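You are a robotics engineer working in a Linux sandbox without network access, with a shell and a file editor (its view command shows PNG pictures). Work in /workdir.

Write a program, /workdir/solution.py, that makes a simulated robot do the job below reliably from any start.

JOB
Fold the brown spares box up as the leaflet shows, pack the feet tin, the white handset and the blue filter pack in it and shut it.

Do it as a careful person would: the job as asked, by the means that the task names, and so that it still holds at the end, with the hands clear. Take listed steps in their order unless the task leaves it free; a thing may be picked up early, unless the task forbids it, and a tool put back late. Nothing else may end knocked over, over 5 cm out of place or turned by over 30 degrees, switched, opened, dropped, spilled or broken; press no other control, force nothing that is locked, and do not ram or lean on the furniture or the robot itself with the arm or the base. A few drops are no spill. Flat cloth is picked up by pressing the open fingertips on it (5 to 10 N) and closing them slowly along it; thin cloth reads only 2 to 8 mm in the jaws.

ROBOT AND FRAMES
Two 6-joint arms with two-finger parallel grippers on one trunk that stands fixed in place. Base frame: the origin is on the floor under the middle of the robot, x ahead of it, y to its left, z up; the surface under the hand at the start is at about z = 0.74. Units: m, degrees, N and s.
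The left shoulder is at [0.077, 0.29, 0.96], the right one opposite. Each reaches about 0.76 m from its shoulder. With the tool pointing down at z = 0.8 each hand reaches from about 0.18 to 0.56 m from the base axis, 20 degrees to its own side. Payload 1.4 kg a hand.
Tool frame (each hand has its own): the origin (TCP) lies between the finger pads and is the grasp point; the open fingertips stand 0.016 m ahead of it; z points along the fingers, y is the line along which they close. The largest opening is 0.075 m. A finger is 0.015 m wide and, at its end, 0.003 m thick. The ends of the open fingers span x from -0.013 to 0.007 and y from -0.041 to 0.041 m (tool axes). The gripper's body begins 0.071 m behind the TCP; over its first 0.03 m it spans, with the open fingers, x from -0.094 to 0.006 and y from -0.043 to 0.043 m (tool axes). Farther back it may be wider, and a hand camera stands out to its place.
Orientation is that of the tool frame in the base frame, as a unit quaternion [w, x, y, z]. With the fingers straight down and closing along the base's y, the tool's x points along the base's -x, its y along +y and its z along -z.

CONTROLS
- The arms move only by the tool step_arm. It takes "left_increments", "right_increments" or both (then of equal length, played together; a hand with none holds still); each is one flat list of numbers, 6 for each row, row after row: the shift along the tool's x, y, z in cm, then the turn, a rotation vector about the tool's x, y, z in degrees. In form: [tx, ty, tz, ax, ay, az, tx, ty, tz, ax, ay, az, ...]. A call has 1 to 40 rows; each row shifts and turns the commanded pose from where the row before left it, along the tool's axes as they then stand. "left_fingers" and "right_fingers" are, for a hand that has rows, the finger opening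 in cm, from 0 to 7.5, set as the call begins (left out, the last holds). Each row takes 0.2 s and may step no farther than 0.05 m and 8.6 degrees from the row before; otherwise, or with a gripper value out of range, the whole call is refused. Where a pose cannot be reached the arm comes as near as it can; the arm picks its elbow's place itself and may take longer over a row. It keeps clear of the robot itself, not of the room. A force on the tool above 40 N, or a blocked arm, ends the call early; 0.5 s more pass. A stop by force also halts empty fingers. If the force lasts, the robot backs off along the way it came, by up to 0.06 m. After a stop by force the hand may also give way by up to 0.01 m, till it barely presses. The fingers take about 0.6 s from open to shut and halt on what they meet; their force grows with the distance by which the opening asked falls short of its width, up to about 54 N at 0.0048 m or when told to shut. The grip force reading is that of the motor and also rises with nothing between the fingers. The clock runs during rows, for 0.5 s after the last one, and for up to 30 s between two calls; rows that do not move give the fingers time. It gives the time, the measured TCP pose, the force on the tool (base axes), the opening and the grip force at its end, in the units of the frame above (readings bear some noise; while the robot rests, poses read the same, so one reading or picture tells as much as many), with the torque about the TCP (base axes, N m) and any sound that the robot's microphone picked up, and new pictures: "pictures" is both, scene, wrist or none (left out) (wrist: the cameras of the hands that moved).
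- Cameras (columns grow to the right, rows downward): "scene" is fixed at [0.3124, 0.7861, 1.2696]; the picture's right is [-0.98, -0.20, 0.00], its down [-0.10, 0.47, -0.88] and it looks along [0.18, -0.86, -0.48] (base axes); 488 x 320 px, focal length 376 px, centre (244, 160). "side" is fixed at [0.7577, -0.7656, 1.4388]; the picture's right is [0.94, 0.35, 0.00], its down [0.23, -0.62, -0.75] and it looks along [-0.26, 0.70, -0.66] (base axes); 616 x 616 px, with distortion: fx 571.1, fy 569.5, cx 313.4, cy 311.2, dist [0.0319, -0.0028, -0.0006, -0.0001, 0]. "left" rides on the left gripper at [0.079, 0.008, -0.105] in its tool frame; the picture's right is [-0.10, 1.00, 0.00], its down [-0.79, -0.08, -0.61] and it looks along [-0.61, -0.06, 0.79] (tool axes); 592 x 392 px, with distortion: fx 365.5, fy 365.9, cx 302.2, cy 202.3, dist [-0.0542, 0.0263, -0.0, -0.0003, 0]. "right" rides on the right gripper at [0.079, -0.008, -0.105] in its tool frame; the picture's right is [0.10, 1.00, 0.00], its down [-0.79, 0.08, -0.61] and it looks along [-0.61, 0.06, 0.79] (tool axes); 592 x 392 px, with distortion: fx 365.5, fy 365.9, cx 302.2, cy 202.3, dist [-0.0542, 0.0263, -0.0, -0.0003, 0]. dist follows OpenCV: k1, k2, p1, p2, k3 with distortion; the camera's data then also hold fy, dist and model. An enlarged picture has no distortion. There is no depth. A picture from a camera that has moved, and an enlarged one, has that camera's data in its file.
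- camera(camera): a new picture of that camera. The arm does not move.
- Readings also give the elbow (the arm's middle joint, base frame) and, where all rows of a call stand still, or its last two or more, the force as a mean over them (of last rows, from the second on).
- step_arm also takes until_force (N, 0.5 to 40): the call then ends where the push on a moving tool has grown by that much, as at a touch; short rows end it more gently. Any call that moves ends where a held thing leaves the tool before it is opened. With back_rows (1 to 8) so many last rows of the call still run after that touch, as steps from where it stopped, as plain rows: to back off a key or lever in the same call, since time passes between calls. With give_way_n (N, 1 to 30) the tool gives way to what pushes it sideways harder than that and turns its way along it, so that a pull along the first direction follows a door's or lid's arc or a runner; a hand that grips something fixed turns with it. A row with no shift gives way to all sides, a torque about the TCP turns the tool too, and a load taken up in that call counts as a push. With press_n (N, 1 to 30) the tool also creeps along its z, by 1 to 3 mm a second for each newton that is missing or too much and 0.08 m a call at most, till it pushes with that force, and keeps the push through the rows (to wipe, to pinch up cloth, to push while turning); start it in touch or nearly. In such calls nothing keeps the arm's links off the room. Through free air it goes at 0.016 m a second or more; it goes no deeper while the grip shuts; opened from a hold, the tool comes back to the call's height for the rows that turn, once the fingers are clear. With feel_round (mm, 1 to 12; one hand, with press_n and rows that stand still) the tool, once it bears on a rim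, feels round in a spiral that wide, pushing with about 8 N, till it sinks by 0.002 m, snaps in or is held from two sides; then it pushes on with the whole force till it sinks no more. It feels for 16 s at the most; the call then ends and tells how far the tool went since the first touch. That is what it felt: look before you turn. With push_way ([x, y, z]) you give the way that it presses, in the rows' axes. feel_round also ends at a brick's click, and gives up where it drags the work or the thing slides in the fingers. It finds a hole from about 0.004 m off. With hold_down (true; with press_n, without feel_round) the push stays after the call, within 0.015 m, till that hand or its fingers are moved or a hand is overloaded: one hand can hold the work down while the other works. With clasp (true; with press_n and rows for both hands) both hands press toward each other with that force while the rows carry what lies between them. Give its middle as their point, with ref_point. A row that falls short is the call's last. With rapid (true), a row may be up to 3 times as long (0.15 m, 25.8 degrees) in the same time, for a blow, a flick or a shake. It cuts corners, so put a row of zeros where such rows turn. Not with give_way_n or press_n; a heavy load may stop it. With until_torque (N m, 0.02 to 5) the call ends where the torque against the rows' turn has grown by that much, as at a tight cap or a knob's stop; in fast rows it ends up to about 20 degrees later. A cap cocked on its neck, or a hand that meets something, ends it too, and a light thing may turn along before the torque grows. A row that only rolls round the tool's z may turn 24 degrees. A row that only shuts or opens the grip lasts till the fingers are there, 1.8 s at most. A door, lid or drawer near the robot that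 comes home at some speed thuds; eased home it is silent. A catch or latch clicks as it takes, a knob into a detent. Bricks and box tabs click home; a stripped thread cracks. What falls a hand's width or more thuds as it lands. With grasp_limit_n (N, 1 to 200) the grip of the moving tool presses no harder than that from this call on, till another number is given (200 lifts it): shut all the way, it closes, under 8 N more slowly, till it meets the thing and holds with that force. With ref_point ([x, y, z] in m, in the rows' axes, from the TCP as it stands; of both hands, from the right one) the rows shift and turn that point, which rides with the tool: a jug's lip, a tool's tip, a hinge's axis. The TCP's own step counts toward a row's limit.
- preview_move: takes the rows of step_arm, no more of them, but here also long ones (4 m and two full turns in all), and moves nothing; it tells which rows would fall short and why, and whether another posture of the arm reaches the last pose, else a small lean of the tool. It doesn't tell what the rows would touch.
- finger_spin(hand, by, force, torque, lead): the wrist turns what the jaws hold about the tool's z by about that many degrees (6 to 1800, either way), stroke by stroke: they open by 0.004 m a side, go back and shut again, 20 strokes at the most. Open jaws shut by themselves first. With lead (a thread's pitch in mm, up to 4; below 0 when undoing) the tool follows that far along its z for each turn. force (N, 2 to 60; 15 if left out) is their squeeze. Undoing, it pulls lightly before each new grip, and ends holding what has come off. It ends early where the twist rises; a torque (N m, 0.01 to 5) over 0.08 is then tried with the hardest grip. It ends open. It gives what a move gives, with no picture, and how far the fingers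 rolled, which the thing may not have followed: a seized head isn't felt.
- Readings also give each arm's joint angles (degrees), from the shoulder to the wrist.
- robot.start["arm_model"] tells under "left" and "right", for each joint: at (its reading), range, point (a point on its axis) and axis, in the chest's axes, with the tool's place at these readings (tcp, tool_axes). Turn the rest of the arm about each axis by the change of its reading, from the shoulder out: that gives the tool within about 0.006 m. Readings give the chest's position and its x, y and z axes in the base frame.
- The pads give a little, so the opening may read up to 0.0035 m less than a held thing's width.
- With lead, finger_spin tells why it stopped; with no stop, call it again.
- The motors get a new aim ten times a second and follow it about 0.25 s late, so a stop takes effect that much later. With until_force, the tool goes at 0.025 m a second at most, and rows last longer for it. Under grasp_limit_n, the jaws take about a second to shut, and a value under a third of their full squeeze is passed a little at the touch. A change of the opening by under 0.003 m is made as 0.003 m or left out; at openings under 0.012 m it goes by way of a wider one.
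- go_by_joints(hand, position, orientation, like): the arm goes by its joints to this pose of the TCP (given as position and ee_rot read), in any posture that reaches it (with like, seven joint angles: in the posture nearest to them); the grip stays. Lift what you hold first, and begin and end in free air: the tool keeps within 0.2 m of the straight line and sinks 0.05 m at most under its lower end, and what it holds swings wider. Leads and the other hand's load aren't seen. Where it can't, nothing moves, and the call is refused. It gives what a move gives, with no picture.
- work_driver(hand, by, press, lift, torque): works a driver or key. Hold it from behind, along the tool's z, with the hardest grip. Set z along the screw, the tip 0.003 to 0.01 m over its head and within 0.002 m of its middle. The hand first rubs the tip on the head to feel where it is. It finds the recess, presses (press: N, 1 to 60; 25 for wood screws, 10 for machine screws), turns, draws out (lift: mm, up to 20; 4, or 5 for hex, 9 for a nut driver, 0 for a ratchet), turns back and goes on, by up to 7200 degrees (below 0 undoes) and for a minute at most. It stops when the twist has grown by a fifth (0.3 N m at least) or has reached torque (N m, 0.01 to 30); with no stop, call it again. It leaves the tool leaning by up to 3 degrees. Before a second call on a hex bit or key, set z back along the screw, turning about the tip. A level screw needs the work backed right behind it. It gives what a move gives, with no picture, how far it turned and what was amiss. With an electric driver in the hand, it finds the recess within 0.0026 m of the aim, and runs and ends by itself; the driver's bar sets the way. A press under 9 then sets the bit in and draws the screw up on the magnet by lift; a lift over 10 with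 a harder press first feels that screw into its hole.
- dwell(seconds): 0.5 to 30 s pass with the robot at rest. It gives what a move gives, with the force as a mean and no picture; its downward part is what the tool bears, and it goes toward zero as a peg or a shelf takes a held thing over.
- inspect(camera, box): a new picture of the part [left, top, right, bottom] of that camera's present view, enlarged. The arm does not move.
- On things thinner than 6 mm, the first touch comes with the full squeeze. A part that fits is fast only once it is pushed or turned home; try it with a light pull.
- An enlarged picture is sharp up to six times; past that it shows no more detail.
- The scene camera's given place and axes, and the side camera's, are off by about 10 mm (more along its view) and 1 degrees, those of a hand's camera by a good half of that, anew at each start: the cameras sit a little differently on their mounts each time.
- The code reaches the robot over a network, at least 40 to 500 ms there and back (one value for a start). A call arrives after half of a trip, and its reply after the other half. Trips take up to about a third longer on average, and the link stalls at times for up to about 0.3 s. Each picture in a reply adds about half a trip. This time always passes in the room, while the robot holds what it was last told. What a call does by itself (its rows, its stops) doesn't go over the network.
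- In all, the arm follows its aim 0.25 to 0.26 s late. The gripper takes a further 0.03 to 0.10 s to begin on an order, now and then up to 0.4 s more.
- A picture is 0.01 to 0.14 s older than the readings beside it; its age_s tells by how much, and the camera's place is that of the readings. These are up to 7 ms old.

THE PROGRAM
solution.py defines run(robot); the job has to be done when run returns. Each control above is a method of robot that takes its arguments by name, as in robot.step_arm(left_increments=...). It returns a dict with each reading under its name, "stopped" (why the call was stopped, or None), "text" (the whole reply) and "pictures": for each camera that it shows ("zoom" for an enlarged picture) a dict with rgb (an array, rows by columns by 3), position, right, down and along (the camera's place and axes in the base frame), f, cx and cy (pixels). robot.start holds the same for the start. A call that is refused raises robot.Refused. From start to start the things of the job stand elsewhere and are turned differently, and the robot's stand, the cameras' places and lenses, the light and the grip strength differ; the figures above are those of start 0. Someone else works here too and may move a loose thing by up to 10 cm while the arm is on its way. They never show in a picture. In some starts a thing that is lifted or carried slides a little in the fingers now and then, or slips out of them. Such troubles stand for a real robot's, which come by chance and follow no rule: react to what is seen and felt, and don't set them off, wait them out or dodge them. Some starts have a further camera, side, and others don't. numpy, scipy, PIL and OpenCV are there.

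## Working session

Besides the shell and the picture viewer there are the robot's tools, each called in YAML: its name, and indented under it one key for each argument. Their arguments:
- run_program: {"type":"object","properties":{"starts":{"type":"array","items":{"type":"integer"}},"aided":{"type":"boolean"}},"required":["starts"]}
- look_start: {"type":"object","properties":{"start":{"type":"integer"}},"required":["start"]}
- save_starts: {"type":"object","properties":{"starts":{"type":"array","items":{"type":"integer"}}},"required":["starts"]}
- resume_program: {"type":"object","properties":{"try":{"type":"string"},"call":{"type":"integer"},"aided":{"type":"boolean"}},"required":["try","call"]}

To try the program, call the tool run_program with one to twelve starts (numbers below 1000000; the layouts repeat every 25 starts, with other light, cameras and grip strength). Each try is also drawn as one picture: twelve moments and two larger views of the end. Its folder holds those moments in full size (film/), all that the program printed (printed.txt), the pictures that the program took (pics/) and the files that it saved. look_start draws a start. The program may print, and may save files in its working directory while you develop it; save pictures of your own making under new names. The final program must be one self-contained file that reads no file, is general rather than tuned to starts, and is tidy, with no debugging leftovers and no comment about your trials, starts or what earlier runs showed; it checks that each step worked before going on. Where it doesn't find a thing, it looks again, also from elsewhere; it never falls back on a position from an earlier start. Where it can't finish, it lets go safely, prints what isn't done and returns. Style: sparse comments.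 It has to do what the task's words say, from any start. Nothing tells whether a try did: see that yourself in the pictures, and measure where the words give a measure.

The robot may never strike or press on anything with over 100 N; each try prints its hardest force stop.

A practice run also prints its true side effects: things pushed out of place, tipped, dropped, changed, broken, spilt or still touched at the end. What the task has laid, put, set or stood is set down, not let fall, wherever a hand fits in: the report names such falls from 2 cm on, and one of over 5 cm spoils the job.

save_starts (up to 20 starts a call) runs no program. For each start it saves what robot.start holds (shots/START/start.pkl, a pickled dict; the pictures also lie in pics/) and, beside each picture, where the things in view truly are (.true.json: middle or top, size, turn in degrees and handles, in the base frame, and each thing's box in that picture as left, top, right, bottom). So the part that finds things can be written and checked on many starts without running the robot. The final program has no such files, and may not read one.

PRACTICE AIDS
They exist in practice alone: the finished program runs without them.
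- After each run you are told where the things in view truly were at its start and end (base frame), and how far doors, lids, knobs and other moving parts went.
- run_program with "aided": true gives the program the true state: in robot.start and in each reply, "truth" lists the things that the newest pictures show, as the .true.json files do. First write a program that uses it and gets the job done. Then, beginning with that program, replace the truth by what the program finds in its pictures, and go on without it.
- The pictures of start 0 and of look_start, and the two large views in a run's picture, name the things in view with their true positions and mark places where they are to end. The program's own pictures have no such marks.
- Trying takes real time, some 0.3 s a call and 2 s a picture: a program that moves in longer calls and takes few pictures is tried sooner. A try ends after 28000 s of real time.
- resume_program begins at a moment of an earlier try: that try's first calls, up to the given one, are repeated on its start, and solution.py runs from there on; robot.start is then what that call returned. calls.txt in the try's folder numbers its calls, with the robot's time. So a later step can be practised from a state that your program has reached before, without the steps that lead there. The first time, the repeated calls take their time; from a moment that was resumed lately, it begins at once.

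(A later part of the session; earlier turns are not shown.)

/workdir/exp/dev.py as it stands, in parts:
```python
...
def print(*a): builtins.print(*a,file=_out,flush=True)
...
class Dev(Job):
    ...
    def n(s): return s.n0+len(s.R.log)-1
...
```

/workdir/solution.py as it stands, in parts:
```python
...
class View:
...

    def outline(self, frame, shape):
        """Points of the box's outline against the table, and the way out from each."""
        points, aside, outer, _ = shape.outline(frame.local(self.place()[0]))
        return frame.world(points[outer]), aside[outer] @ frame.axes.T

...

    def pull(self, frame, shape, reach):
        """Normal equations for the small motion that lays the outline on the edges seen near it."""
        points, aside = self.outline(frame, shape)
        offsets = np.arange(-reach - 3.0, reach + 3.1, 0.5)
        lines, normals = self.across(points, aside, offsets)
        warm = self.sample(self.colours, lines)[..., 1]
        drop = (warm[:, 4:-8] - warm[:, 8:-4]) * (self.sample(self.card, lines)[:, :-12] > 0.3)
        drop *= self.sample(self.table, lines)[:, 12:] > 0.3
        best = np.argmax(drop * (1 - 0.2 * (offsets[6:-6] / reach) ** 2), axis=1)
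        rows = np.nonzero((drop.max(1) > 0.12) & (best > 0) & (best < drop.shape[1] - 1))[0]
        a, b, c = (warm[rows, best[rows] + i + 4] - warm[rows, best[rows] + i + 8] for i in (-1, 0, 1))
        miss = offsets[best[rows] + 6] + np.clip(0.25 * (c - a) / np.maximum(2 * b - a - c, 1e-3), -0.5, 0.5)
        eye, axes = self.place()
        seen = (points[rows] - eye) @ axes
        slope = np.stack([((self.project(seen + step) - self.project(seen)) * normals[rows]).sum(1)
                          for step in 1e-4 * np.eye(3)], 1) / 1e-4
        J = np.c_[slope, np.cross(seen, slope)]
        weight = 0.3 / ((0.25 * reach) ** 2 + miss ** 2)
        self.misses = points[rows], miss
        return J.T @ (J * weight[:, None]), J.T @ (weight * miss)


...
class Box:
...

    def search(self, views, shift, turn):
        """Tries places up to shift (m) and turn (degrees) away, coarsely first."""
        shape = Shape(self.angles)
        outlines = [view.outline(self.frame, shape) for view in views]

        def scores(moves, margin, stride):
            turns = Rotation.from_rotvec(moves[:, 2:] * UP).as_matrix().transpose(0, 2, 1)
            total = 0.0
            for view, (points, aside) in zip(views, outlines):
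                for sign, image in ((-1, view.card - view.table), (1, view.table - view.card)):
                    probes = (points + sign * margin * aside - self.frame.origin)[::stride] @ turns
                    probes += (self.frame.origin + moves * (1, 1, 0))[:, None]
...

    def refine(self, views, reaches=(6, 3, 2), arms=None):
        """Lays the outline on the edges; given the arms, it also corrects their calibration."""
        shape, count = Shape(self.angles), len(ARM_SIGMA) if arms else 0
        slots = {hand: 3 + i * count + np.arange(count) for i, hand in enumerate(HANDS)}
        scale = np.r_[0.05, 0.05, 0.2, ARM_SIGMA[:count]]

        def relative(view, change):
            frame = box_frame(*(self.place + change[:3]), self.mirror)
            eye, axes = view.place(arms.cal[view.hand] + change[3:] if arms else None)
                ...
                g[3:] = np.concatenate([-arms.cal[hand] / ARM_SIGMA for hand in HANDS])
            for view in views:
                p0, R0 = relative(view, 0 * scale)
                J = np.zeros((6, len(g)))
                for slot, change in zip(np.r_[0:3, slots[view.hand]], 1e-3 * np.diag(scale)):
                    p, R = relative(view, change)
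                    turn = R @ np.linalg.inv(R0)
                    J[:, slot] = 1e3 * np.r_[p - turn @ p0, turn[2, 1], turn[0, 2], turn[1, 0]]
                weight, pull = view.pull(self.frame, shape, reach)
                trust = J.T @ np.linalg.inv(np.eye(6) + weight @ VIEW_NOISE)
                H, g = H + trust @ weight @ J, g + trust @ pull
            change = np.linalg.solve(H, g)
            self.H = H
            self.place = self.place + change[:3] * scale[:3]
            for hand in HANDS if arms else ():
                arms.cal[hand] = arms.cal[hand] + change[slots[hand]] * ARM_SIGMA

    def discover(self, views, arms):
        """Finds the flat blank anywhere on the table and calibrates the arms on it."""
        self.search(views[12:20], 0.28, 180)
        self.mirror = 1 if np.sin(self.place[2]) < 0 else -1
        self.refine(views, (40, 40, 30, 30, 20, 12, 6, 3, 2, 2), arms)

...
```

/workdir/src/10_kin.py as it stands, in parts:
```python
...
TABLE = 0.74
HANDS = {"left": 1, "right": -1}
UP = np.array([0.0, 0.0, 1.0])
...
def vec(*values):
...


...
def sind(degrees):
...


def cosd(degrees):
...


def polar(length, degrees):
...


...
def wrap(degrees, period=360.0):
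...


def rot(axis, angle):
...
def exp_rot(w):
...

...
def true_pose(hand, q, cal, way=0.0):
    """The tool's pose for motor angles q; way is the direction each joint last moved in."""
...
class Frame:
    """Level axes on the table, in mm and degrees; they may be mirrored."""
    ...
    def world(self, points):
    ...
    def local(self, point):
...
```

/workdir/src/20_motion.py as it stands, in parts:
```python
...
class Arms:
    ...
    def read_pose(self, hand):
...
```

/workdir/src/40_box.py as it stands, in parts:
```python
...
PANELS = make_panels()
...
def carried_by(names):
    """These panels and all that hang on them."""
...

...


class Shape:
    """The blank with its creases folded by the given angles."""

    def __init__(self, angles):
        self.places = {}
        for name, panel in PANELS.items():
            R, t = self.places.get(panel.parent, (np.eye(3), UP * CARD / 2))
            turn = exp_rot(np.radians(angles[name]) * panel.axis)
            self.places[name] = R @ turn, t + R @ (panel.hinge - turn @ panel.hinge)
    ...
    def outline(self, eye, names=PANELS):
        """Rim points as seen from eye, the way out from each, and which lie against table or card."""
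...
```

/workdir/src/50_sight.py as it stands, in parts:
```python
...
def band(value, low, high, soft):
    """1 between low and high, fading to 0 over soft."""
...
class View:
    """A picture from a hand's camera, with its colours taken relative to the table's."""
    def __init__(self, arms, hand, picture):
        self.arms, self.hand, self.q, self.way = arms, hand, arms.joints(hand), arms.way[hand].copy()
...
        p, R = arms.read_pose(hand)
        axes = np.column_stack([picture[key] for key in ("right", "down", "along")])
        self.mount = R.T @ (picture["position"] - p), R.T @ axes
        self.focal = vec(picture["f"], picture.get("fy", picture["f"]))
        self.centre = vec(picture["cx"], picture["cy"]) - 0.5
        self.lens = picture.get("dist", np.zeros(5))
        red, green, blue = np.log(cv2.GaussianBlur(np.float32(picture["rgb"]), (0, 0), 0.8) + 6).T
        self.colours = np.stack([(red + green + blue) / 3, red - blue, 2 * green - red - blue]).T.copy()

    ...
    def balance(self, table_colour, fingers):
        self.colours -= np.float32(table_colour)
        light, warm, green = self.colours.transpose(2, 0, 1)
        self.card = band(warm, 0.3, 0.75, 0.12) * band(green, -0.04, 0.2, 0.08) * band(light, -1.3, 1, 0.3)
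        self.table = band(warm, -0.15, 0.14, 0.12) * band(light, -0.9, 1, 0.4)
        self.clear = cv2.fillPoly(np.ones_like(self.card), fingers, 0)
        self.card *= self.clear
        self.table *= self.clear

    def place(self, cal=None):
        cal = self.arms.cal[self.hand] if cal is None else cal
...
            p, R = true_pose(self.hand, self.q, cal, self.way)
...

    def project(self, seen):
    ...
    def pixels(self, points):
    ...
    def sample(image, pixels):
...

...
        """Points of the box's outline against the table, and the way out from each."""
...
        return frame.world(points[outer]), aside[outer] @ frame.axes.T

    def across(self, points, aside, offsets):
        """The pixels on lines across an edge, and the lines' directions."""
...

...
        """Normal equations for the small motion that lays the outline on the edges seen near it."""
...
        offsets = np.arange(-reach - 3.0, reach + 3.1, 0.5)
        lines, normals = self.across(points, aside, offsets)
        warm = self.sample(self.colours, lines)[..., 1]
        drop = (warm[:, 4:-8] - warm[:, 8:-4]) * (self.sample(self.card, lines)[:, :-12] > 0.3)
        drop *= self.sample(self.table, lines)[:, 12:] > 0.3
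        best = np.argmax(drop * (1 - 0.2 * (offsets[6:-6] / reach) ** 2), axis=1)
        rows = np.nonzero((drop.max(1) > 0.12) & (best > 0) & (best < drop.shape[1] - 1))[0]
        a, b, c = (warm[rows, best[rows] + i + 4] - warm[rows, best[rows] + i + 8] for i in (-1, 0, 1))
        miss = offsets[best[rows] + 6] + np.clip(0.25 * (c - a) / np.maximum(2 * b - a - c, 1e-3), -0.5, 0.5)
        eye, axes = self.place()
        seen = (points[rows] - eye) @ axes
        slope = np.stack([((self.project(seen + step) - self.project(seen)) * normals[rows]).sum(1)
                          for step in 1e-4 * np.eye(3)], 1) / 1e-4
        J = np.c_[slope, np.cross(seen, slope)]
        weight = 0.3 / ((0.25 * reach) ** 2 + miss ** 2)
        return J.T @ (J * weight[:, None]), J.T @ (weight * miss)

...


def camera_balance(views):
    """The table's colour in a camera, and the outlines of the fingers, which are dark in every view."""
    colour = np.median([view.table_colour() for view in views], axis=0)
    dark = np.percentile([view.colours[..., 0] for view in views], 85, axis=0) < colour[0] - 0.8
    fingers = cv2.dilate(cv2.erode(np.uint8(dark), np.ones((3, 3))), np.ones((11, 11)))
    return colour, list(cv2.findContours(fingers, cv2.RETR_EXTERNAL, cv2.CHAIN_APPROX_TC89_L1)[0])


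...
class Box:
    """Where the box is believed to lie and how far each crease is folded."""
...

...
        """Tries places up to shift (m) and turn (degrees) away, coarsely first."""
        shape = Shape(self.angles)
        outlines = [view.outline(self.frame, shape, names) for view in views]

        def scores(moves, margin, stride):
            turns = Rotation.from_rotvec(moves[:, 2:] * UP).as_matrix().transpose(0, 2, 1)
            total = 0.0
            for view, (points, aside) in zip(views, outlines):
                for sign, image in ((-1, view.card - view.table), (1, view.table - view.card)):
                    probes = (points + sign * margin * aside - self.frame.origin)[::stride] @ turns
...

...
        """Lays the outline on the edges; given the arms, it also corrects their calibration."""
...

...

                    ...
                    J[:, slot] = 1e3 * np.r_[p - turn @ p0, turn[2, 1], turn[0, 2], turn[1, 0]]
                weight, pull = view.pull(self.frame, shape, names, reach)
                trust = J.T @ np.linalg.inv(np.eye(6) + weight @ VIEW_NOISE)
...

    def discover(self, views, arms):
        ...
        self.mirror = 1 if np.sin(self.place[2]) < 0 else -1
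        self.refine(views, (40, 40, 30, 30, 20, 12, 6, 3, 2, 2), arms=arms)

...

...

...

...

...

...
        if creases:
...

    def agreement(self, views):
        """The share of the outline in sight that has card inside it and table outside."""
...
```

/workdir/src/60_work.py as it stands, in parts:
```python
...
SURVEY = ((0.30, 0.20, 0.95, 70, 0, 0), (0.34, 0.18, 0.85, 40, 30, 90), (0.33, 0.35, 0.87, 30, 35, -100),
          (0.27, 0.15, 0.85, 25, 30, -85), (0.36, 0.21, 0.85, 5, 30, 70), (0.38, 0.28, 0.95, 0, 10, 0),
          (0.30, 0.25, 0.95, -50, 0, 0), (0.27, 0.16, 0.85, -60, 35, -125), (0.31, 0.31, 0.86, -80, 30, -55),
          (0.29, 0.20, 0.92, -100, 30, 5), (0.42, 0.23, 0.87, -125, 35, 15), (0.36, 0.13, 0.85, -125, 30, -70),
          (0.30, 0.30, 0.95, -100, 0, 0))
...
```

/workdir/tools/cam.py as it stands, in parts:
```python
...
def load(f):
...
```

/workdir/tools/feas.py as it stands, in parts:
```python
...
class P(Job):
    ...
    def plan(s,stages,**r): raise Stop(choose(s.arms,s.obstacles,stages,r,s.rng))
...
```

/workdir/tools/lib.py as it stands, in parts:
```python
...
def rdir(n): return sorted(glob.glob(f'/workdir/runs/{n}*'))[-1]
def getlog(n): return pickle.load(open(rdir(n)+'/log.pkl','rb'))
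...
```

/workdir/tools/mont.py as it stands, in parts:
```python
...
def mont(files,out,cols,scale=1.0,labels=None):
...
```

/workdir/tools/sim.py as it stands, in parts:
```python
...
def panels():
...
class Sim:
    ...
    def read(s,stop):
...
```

```bash
cd /workdir && cat >> tools/lib.py <<'E'
class FakeArms(Arms):
    def __init__(s,cal): s.cal=dict(cal);s.way={};s.goal={h:None for h in HANDS}
class Run:
    """a finished try: R.view(shot), R.looks, R.survey()"""
    def __init__(s,n):
        s.dir=rdir(n);s.__dict__.update(pickle.load(open(s.dir+'/looks.pkl','rb')));s.log=getlog(n);s.arms=FakeArms(s.cal);s.file={}
        for h in HANDS:
            F=sorted(glob.glob(s.dir+f'/pics/*_{h}.png'),key=lambda f:int(f.split('/')[-1].split('_')[0]));S=[x for x in s.shots if x['hand']==h]
            for x,f in zip(S,F[len(F)-len(S):]): s.file[x['n'],h]=f
    def view(s,x,bal=True):
        s.arms.reading=s.log[x['i']][2];s.arms.way[x['hand']]=x['way'];c=load(s.file[x['n'],x['hand']]);v=View(s.arms,x['hand'],c);v.rgb=c['rgb']
        if bal: v.balance(*s.balances[v.hand])
        return v
    def survey(s): return [s.view(x) for x in s.shots[:2*len(SURVEY)]]
def overlay(v,box,k=2,col=(0,255,0),im=None):
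    im=cv2.resize(v.rgb,None,fx=k,fy=k,interpolation=cv2.INTER_CUBIC) if im is None else im
    P,_,o,i=Shape(box.angles).outline(box.frame.local(v.place()[0]))
    for p in v.pixels(box.frame.world(P[o|i])): cv2.circle(im,tuple(np.clip((p+.5)*k,-9,9999).astype(int).tolist()),0 if k<2 else 1,col,-1)
    return im
E
python3 - <<'E'
p='/workdir/src/50_sight.py';s=open(p).read()
s=s.replace('''    def outline(self, frame, shape):
        """Points of the box's outline against the table, and the way out from each."""
        points, aside, outer, _ = shape.outline(frame.local(self.place()[0]))''','''    def outline(self, frame, shape, names=PANELS):
        """Points of the box's outline against the table, and the way out from each."""
        points, aside, outer, _ = shape.outline(frame.local(self.place()[0]), names)''')
s=s.replace("def pull(self, frame, shape, reach):","def pull(self, frame, shape, names, reach):").replace("points, aside = self.outline(frame, shape)\n        offsets","points, aside = self.outline(frame, shape, names)\n        offsets")
s=s.replace("        self.misses = points[rows], miss\n","").replace("            self.H = H\n","")
s=s.replace('''    def place(self, cal=None):
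        cal = self.arms.cal[self.hand] if cal is None else cal
        p, R = true_pose(self.hand, self.q, cal, self.way)
        return p + R @ (self.mount[0] + cal[11:14]), R @ exp_rot(cal[14:17]) @ self.mount[1]
''','''    def place(self, cal=None):
        cal = self.arms.cal[self.hand] if cal is None else cal
        if cal is not self.cal:
            p, R = true_pose(self.hand, self.q, cal, self.way)
            self.cal = cal
            self.pose = p + R @ (self.mount[0] + cal[11:14]), R @ exp_rot(cal[14:17]) @ self.mount[1]
        return self.pose
''').replace('''        p, R = arms.read_pose(hand)
        axes =''','''        self.cal = self.pose = None
        p, R = arms.read_pose(hand)
        axes =''')
s=s.replace('''

def camera_balance''','''
    def support(self, frame, shape, names):
        """How well the picture bears out the edges of these panels."""
        points, aside, outer, inner = shape.outline(frame.local(self.place()[0]), names)
        lines, _ = self.across(frame.world(points), aside @ frame.axes.T, vec(-8, -4, -1.5, 1.5, 4, 8))
        card, clear = self.sample(self.card, lines), self.sample(self.clear, lines)
        inside, outside = card[:, 2::-1], card[:, 3:]
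        against_table = (1.8 * inside * (1 - outside) - 1 + 0.5 * inside * outside) * clear[:, 2::-1] * clear[:, 3:]
        light = self.sample(self.colours, lines)[..., 0]
        step = np.abs(light[:, 3] - light[:, 2]) - 0.5 * np.abs(light[:, 4] - light[:, 3])
        against_card = (np.clip(step / 0.15, 0, 1) - 0.35 - (1 - card[:, 1:4].max(1))) * clear[:, 1] * clear[:, 4]
        return against_table[outer].mean(1).sum() + against_card[inner].sum()


def camera_balance''')
s=s.replace("def search(self, views, shift, turn):","def search(self, views, shift, turn, names=PANELS):").replace("outlines = [view.outline(self.frame, shape) for","outlines = [view.outline(self.frame, shape, names) for")
s=s.replace("def refine(self, views, reaches=(6, 3, 2), arms=None):","def refine(self, views, reaches, names=PANELS, arms=None):").replace("view.pull(self.frame, shape, reach)","view.pull(self.frame, shape, names, reach)").replace("3, 2, 2), arms)","3, 2, 2), arms=arms)")
s=s.replace('''    def agreement(''','''    def measure(self, views, creases, guesses):
        """Turns one crease after the other, from each guess, to the angles that the pictures bear out."""
        frame = self.frame
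        names = set(carried_by(creases) + [PANELS[name].parent for name in creases])

        def support(angles):
            shape = Shape(angles)
            return sum(view.support(frame, shape, names) for view in views)

        def turned(angles, name, by, carry):
            changed = {**angles, name: angles[name] + by}
            for child in creases:
                if PANELS[child].parent == name and not carry:
                    changed[child] -= by * (PANELS[child].axis @ PANELS[name].axis)
            return changed

        def improved(angles, changes):
            for name in creases:
                scale = 0.5 if name in ("back", "lid") else 1.0
                tried = [turned(angles, name, by * scale, carry) for by in changes
                         for carry in {True, name not in ("front", "ridge", "back", "lid")}]
                angles = max([angles] + [a for a in tried if all(foldable(n, a[n]) for n in creases)], key=support)
            return angles

        best = max((improved(improved({**self.angles, **guess}, range(-20, 21, 4)), range(-124, 125, 4))
                    for guess in guesses), key=support)
        for changes in (range(-12, 13, 2), range(-4, 5), range(-2, 3)):
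            best = improved(best, changes)
        self.angles.update(best)

    def follow(self, views, creases=(), hoped=None):
        """Finds the box where it has moved to, and how far these creases stand now."""
        steady = [name for name in PANELS if name not in carried_by(creases)]
        self.search(views, 0.024, 7, steady)
        self.refine(views, (4, 2), steady)
        if creases:
            self.measure(views, creases, [{}, hoped] if hoped else [{}])
            self.refine(views, (2,))

    def agreement(''')
open(p,'w').write(s)
p='/workdir/src/40_box.py';s=open(p).read()
s=s.replace('''class Shape:''','''def foldable(name, angle):
    """Whether a crease can come to rest at this angle."""
    return (-55 if name[0] == "ear" else -2) <= angle <= (115 if name[0] == "ear" or name == "inner" else 100)


class Shape:''');open(p,'w').write(s)
E
cat > tools/tfollow.py <<'E'
exec(open('/workdir/tools/lib.py').read())
import multiprocessing as mp,time
cv2.setNumThreads(1)
def short(n): return n if isinstance(n,str) else n[0][0]+'NF'[n[1]<0]+('' if len(n)<3 else 'bf'[n[2]<0])
RS={n:Run(n) for n in sys.argv[2:]}
def fit(n,i):
    R=RS[n];l=R.looks[i];R.arms.cal=dict(l['cal']);V=[R.view(x) for x in l['shots']];b=Box();b.mirror=l['mirror'];b.place=l['before'][0].copy();b.angles=dict(l['before'][1]);T=l['true'] or l['after']
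    if not l['creases']: b.place=T[0]+vec(.01,-.01,.05)
    hoped=l.get('hoped') or ({c:T[1].get(c,0)+6 for c in l['creases']} if len(l['creases'])>1 else None)
    t=time.time();b.follow(V,list(l['creases']),hoped);return b,V,l,T,time.time()-t
def one(a):
    b,V,l,T,t=fit(*a);d=b.place-T[0];d=vec(1000*d[0],1000*d[1],wrap(np.degrees(d[2])))
    return a,d,[(short(c),b.angles[c],T[1].get(c,0)) for c in l['creases']],b.agreement(V),t
if __name__=='__main__':
  with mp.Pool(2) as p: out=p.map(one,[(n,i) for n,R in RS.items() for i,l in enumerate(R.looks) if l['shots']])
  E={}
  for a,d,A,g,t in out:
    for c,x,y in A: E.setdefault(c,[]).append(x-y)
    if np.abs(d).max()>3 or any(abs(x-y)>float(sys.argv[1]) for c,x,y in A) or g<.8: print(*a,d.round(1),*['%s=%.0f(%.0f)'%x for x in A],'%.2f'%g)
  D=np.array([o[1] for o in out]);print(len(out),'pose',np.median(D,0),np.median(abs(D),0),'t %.1f'%np.mean([o[4] for o in out]),*['%s %.1f/%.1f'%(c,np.median(e),np.median(np.abs(e))) for c,e in E.items()])
E
export OMP_NUM_THREADS=1; time python3 tools/tfollow.py 4 047 051 052
```

```text
047 4 [-1.5  0.5  0.4] sN=13(18) 0.96
047 7 [-0.8 -0.  -0.2] sF=12(18) 0.96
047 8 [-0.8 -0.3  0. ] sF=23(33) 0.96
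047 10 [-1.2 -0.1  0.1] sN=79(85) eNf=6(-8) eNb=2(-9) 0.94
047 17 [-1.4 -0.2  0.1] sF=72(67) eFf=78(81) 0.96
047 25 [-2.2 -1.4  0.1] front=48(21) ridge=10(45) inner=-1(20) 0.76
047 26 [-5.  -0.7  0.9] front=89(89) ridge=100(89) inner=114(90) 0.80
051 7 [-0.3  0.4  0.1] sN=91(89) eNf=-20(-21) eNb=-41(-21) 0.95
051 11 [-0.2 -0.3  0.2] sF=76(72) eFb=71(77) 0.97
051 22 [-0.6 -0.4  0.3] front=32(22) ridge=5(49) inner=46(18) 0.94
051 23 [-1.3 -0.5  0.1] front=88(89) ridge=87(90) inner=109(89) 0.90
051 28 [-0.  -0.2  0.2] wF=14(18) 0.96
051 29 [-0.7 -0.5  0.4] wF=28(36) 0.96
051 37 [-1.2 -0.4 -0. ] back=22(25) lid=4(-0) flap=50(52) 0.96
051 38 [  10.9 -233.8    3.4] back=87(32) lid=31(6) flap=60(52) 0.18
051 39 [ -11.9 -137.3    6.5] back=100(42) lid=-2(8) flap=72(52) 0.18
052 0 [-1.  -0.7  0. ] back=19(25) lid=8(-0) flap=48(54) 0.93
052 1 [-0.2 -0.4 -0. ] back=89(87) lid=88(95) flap=76(85) 0.97
76 pose [-0.7  -0.36  0.11] [0.79 0.4  0.11] t 0.5 sN -0.2/2.0 sF 2.0/2.6 eNf 0.1/3.0 eNb 1.5/2.9 eFf -1.5/1.5 eFb -1.0/1.0 inner 0.1/1.9 front 5.0/5.5 ridge -19.2/23.2 wN -1.6/1.6 wF -0.6/3.7 flap 0.0/2.6 back 2.0/6.5 lid 4.9/8.5
real	0m24.730s
user	0m38.994s
sys	0m1.053s
```

```bash
cd /workdir; cat > /tmp/t2.py <<'E'
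exec(open('tools/lib.py').read())
ims=[]
for n in ('047','050'):
    R=Run(n);V=R.survey()
    x,y=np.mgrid[.85:.1:-.0015,.65:-.7:-.0015];P=np.stack([x,y,0*x+TABLE+.018],-1)
    S=[];W=[]
    for v in V:
        px=v.pixels(P);ok=v.sample(v.clear,px)>.99;c=v.sample(v.colours,px);c[~ok]=np.nan;S.append(c);W.append(ok)
    M=np.nan_to_num(np.nanmedian(S,0),nan=-9);l,w,g=M.transpose(2,0,1);rgb=np.stack([l+w/2-g/6,l+g/3,l-w/2-g/6],-1)
    ims.append(np.uint8(np.clip(200*np.exp(rgb),0,255)))
    if n=='050': ims.append(cv2.applyColorMap(np.uint8(np.clip(np.sum(W,0)*25,0,255)),cv2.COLORMAP_JET)[...,::-1].copy())
mont(ims,'view/a.png',2)
E
python3 /tmp/t2.py 2>&1 | grep -v -i warn | tail -3
```

```text
  M=np.nan_to_num(np.nanmedian(S,0),nan=-9);l,w,g=M.transpose(2,0,1);rgb=np.stack([l+w/2-g/6,l+g/3,l-w/2-g/6],-1)
```

View /workdir/view/a.png

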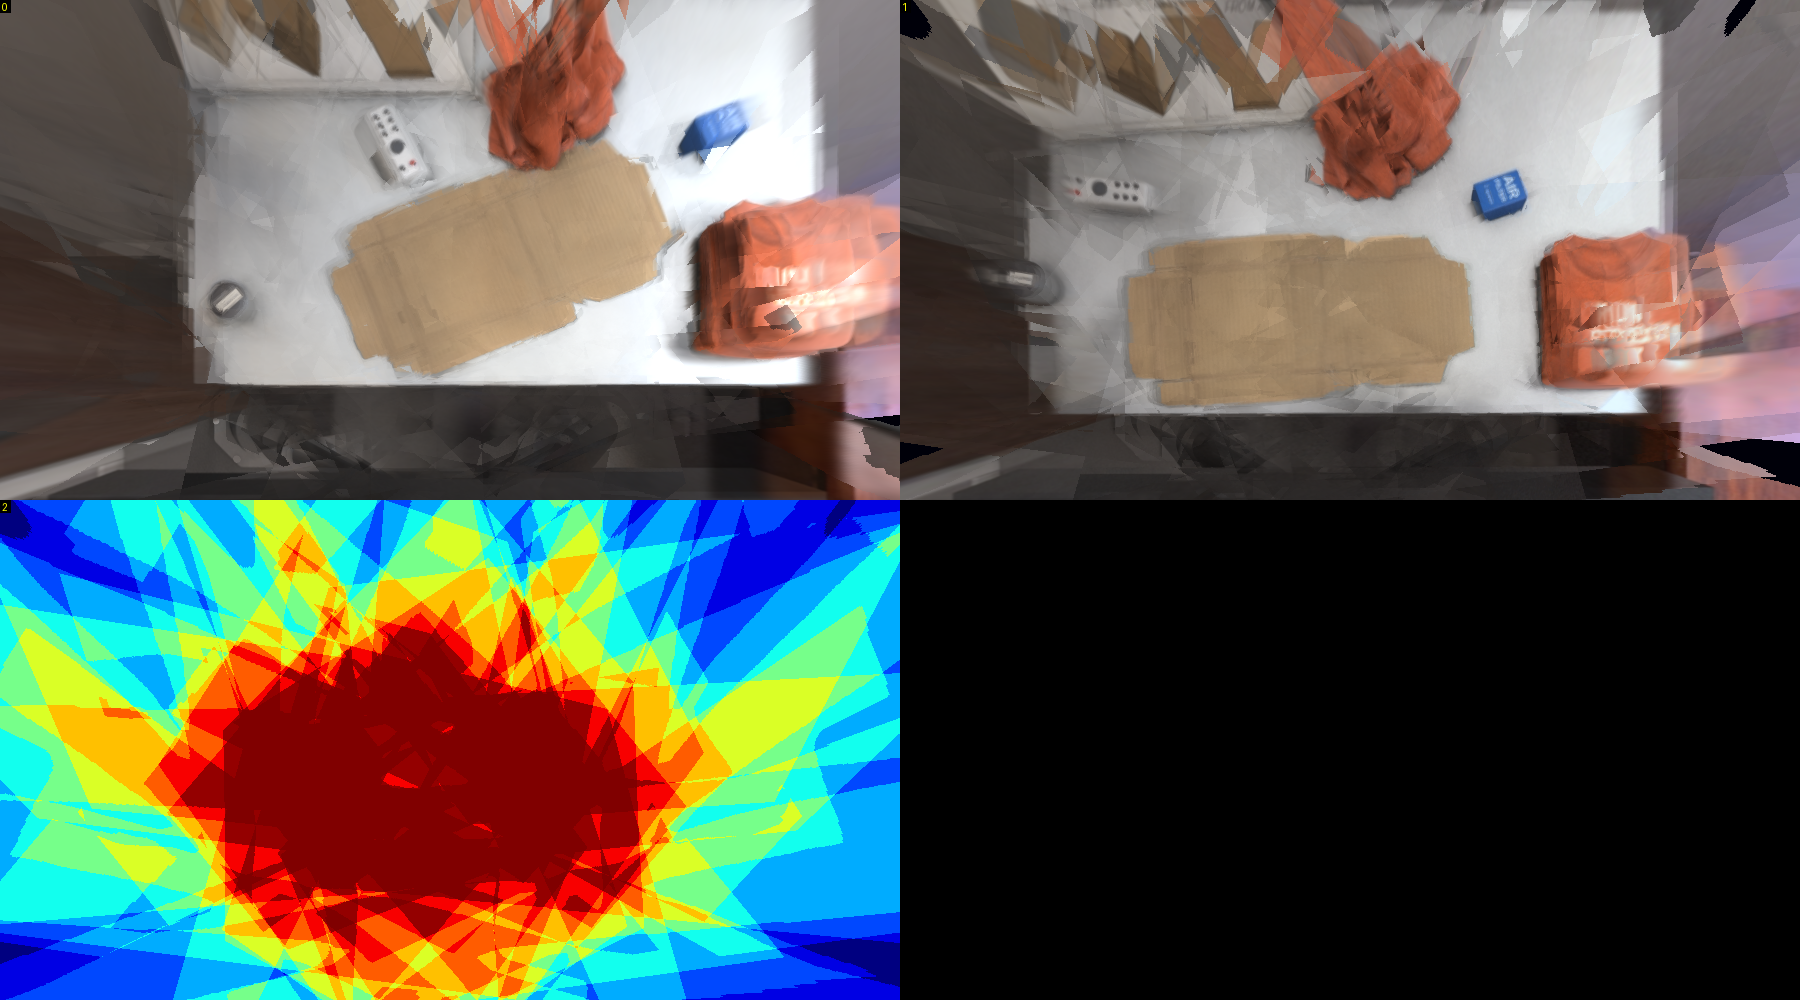

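```bash
cd /workdir && cat > /tmp/t2.py <<'E'
exec(open('tools/lib.py').read())
ims=[]
for name in ('feet tin','white handset','blue filter pack'):
  for n in ('047','050'):
    R=Run(n);V=R.survey();t=[t for t in R.log[0][2]['truth'] if t['name']==name][0]
    if n=='047': print(t)
    a,b=np.mgrid[.05:-.05:-.0006,-.07:.07:.0006];P=vec(*t['centre'][:2],TABLE+t['size'][2])+np.stack([b,a,0*a],-1)@rot(2,np.radians(t['yaw']+90*(name!='feet tin'))).T
    def q(v): px=v.pixels(P[::20,::20]);return (v.sample(v.clear,px[2:-2,2:-2]).min()>.9)*cv2.contourArea(np.float32([px[0,0],px[0,-1],px[-1,-1],px[-1,0]]))
    for v in sorted(V,key=q)[::-1][:3]: ims.append(v.sample(v.rgb,v.pixels(P)))
mont(ims,'view/a.png',6)
E
python3 /tmp/t2.py
```

```text
{'name': 'feet tin', 'centre': [0.399, 0.304, 0.752], 'size': [0.055, 0.055, 0.024], 'yaw': -49.0, 'tilt': 0, 'foot_top_z': [0.74, 0.764]}
{'name': 'white handset', 'centre': [0.643, 0.059, 0.748], 'size': [0.038, 0.115, 0.017], 'yaw': 117.0, 'tilt': 0, 'foot_top_z': [0.74, 0.757]}
{'name': 'blue filter pack', 'centre': [0.663, -0.431, 0.75], 'size': [0.045, 0.07, 0.02], 'yaw': -158.0, 'tilt': 0, 'foot_top_z': [0.74, 0.76]}
```

View /workdir/view/a.png

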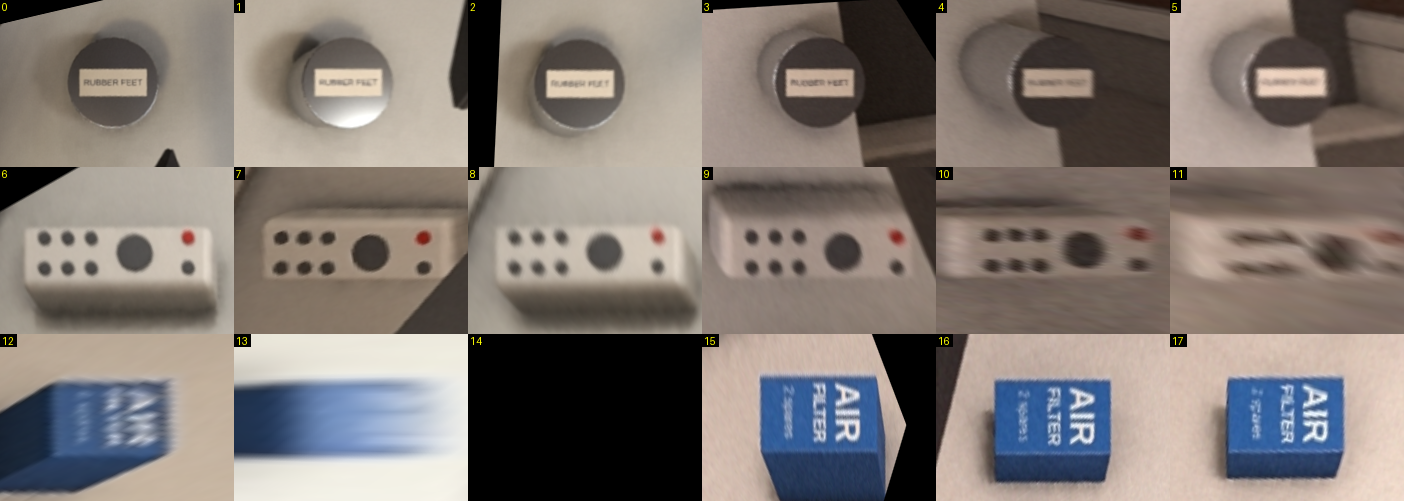

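```bash
cd /workdir && cat > src/55_table.py <<'E'


# ---------------------------------------------------------------- the table and the loose things

def level_grid(low, high, step, z):
    x, y = np.mgrid[low[0]:high[0]:step, low[1]:high[1]:step]
    return np.stack([x, y, np.full_like(x, z)], -1)


def mosaic(views, points, seen_in):
    """The mean of what the views show at the points, by how sharply each sees them, and that weight."""
    total, weights = 0.0, 1e-6
    for view in views:
        eye = view.place()[0]
        clear = np.float32(view.sample(view.clear, view.pixels(points)) > 0.99)
        weight = clear * (0.3 * (eye[2] - TABLE) / ((points - eye) ** 2).sum(-1)) ** 2
        total, weights = total + weight * seen_in(view, points, clear), weights + weight
    return np.float32(total / weights), weights


def signed_distance(mask):
    outside, inside = (cv2.distanceTransform(np.uint8(m), cv2.DIST_L2, 5) for m in (~mask, mask))
    return np.minimum(outside, 999) - inside


class Table:
    """A map of the table's top and of the cloth that lies about on it."""

    LOW, HIGH, CELL = vec(0.1, -0.65), vec(0.85, 0.6), 0.003

    def __init__(self, views):
        self.points = level_grid(self.LOW, self.HIGH, self.CELL, TABLE)
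        light, _ = mosaic(views, self.points, lambda v, p, _: v.sample(v.colours, v.pixels(p))[..., 0])
        x, y = self.points[:, 0, 0], self.points[0, :, 1]
        profile = np.median(light[x < 0.45][:, np.abs(y) < 0.25], axis=1)
        self.edge = x[1 + np.argmax(profile[2:] - profile[:-2])]
        top, _ = mosaic(views, self.points, lambda v, p, _: v.sample(v.table + v.card + v.cloth, v.pixels(p)))
        top = cv2.morphologyEx(np.uint8(top > 0.6), cv2.MORPH_CLOSE, np.ones((25, 25))) > 0
        self.inland = self.CELL * signed_distance(~top | (x < self.edge)[:, None])
        self.cloth = np.zeros(top.shape, bool)
        self.update(views)

    def update(self, views):
        cloth, weight = mosaic(views, self.points, lambda v, p, _: v.sample(v.cloth, v.pixels(p)))
        cloth = np.uint8(np.where(weight > 0.1, cloth > 0.75, self.cloth))
        outlines = cv2.findContours(cv2.morphologyEx(cloth, cv2.MORPH_OPEN, np.ones((2, 2))),
                                    cv2.RETR_EXTERNAL, cv2.CHAIN_APPROX_SIMPLE)[0]
        self.cloth = cv2.drawContours(0 * cloth, [o for o in outlines if cv2.contourArea(o) > 40], -1, 1, -1) > 0
        self.off_cloth = self.CELL * signed_distance(self.cloth)
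        self.heaps = self.points[::5, ::5][self.off_cloth[::5, ::5] < -0.008] + 0.04 * UP

    def at(self, field, points):
        cells = np.clip(((points[..., :2] - self.LOW) / self.CELL).round(), 0, np.subtract(field.shape, 1))
        return field[tuple(np.moveaxis(cells.astype(int), -1, 0))]


class Thing:
    """Something to be packed. Its axes are u along it and v across, in mm; slot is its place in the box."""

    symmetry, grip, touch = 180, 15, 0.0

    def __init__(self):
        self.place = None

    def pattern(self, u, v):
        """The look of the top, and where that counts."""
        raise NotImplementedError

    def shade(self, light, warm):
        return light

    def seen_in(self, view, points, clear):
        """The local contrast at the height of the top, and where the colour could be this thing's."""
        light, warm, _ = view.sample(view.colours, view.pixels(points + UP * self.size[2] / 1000)).transpose(2, 0, 1)
        shade, spread = self.shade(light, warm), 0.03 / (points[1, 0, 0] - points[0, 0, 0])
        mean = cv2.GaussianBlur(shade * clear, (0, 0), spread) / (cv2.GaussianBlur(clear, (0, 0), spread) + 1e-4)
        return np.stack([shade - mean, band(warm, -0.3, 0.24, 0.1)])

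    def match(self, views, low, high, step, turns, floor):
        points = level_grid(low, high, step, floor)
        (image, likely), weight = mosaic(views, points, self.seen_in)
        likely *= np.minimum(weight / 0.03, 1)
        half = int(np.hypot(*self.size[:2]) / 2000 / step + 0.008 / step)
        x, y = 1000 * step * (np.mgrid[-3 * half - 1:3 * half + 2, -3 * half - 1:3 * half + 2] / 3)
        best = (0.0, None)
        for turn in turns:
            pattern, mask = (cv2.resize(np.float32(part), None, fx=1 / 3, fy=1 / 3, interpolation=cv2.INTER_AREA)
                             for part in self.pattern(x * cosd(turn) + y * sind(turn), y * cosd(turn) - x * sind(turn)))
            mask /= mask.sum()
            pattern -= (pattern * mask).sum()
            spread = cv2.filter2D(image ** 2, -1, mask) - cv2.filter2D(image, -1, mask) ** 2 + 0.06 ** 2
            score = cv2.filter2D(image, -1, pattern * mask) / np.sqrt(spread * (pattern ** 2 * mask).sum())
            score *= cv2.filter2D(likely, -1, mask)
            cell = np.unravel_index(np.argmax(score), score.shape)
            if score[cell] > best[0]:
                best = score[cell], vec(*points[cell][:2], turn)
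        return best

    def find(self, views, around=None, reach=0.13, floor=TABLE):
        """Looks for it on the whole table or round a point; the place is kept if it is not seen."""
        area = (Table.LOW + (0.05, 0), Table.HIGH) if around is None else (around[:2] - reach, around[:2] + reach)
        self.score, place = self.match(views, *area, 0.0025, range(0, self.symmetry, 9), floor)
        if self.score > 0.4:
            self.score, place = self.match(views, place[:2] - 0.08, place[:2] + 0.08, 0.001,
                                           place[2] + np.arange(-7.5, 8, 1.5), floor)
        if self.score > 0.6:
            self.place = place
        return self.score > 0.6

    def frame(self, place=None):
        x, y, turn = self.place if place is None else place
        axes = rot(2, np.radians(turn))
        return Frame(vec(x, y, TABLE), axes[:, 0], axes[:, 1])

    def outline(self):
        t = np.linspace(-1, 1, 9)
        rim = np.concatenate([np.c_[t, 0 * t + k] for k in (1, -1)] + [np.c_[0 * t + k, t] for k in (1, -1)])
        return np.c_[rim / 2, 0 * rim[:, 0] + 1] * self.size


class Tin(Thing):
    name, size, slot = "feet tin", vec(55, 55, 24), (-42, -8, 90)

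    def pattern(self, u, v):
        return (np.abs(u) < 20.5) & (np.abs(v) < 8.5), np.hypot(u, v) < 26

    def shade(self, light, warm):
        return 0.5 * light + 2 * warm

    def outline(self):
        return np.array([(*polar(0.5, angle), 1) for angle in range(0, 360, 15)]) * self.size


class Handset(Thing):
    name, size, slot = "white handset", vec(115, 38, 17), (0, 47, 0)
    symmetry, touch = 360, 30.0

    def pattern(self, u, v):
        keys = np.min([np.hypot(u - at, np.abs(v) - 9) for at in (-43.5, -29.5, -15.5, 42.5)], axis=0)
        return (keys > 4.3) & (np.hypot(u - 10.5, v) > 11), (np.abs(u) < 53) & (np.abs(v) < 16)


class Pack(Thing):
    name, size, slot = "blue filter pack", vec(70, 45, 20), (46, -20, 90)
    grip = 9

    def pattern(self, u, v):
        beyond = np.maximum(np.abs(u) - 35, np.abs(v) - 22.5)
        return beyond < 0, beyond < 7

    def seen_in(self, view, points, clear):
        """What is blue both at the height of its top and of its foot is its plan."""
        letters = np.ones((2 * int(0.004 / (points[1, 0, 0] - points[0, 0, 0])) + 1,) * 2)
        blue = [cv2.morphologyEx(band(view.sample(view.colours, view.pixels(points + UP * z))[..., 1], -9, -0.6, 0.45),
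                                 cv2.MORPH_CLOSE, letters) for z in (0, self.size[2] / 1000)]
        return np.stack([np.minimum(*blue), np.ones_like(clear)])
E
python3 - <<'E'
p='/workdir/src/50_sight.py';s=open(p).read()
s=s.replace('''        self.clear = cv2.fillPoly''','''        self.cloth = band(warm, 0.5, 9, 0.15) * band(green, -9, -0.25, 0.15)
        self.clear = cv2.fillPoly''')
open(p,'w').write(s)
E
cat > /tmp/t2.py <<'E'
exec(open('tools/lib.py').read())
import time
ims=[]
for n in ('047','050'):
    R=Run(n);V=R.survey();t=time.time();T=Table(V);print(T.edge,time.time()-t);TR={t['name']:t for t in R.log[0][2]['truth']}
    ims.append(np.uint8(np.stack([T.cloth*255,(T.inland>0)*120,(T.inland>0)*120],-1)[::-1,::-1]))
    for K in (Tin,Handset,Pack):
        k=K();t=time.time();k.find(V);print(k.name,k.score,k.place*(1000,1000,1),TR[k.name]['centre'],TR[k.name]['yaw'],round(time.time()-t,1))
    c=np.concatenate([v.colours[v.cloth>.9] for v in V]);print(np.percentile(c,[5,50,95],axis=0).T.ravel())
mont(ims,'view/a.png',2)
E
python3 /tmp/t2.py
```

```text
0.274 1.1587603092193604
feet tin 0.9286341 [397.5 306.  130.5] [0.399, 0.304, 0.752] -49.0 1.5
white handset 0.86513203 [641.5  59.  207. ] [0.643, 0.059, 0.748] 117.0 2.1
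blue filter pack 0.848768 [ 663.5 -430.   111. ] [0.663, -0.431, 0.75] -158.0 1.5
[-1.91 -0.72 -0.18  0.61  0.98  1.3  -0.44 -0.34 -0.27]
0.226 0.8237113952636719
feet tin 0.9147551 [428.5 457.5  79.5] [0.429, 0.456, 0.752] 81.0 1.3
white handset 0.7868056 [567.5 341.   84. ] [0.567, 0.338, 0.748] -6.0 1.8
blue filter pack 0.9337397 [ 562.5 -249.   109.5] [0.561, -0.25, 0.75] -161.0 1.3
[-1.92 -0.79 -0.43  0.63  1.02  1.25 -0.44 -0.33 -0.26]
```

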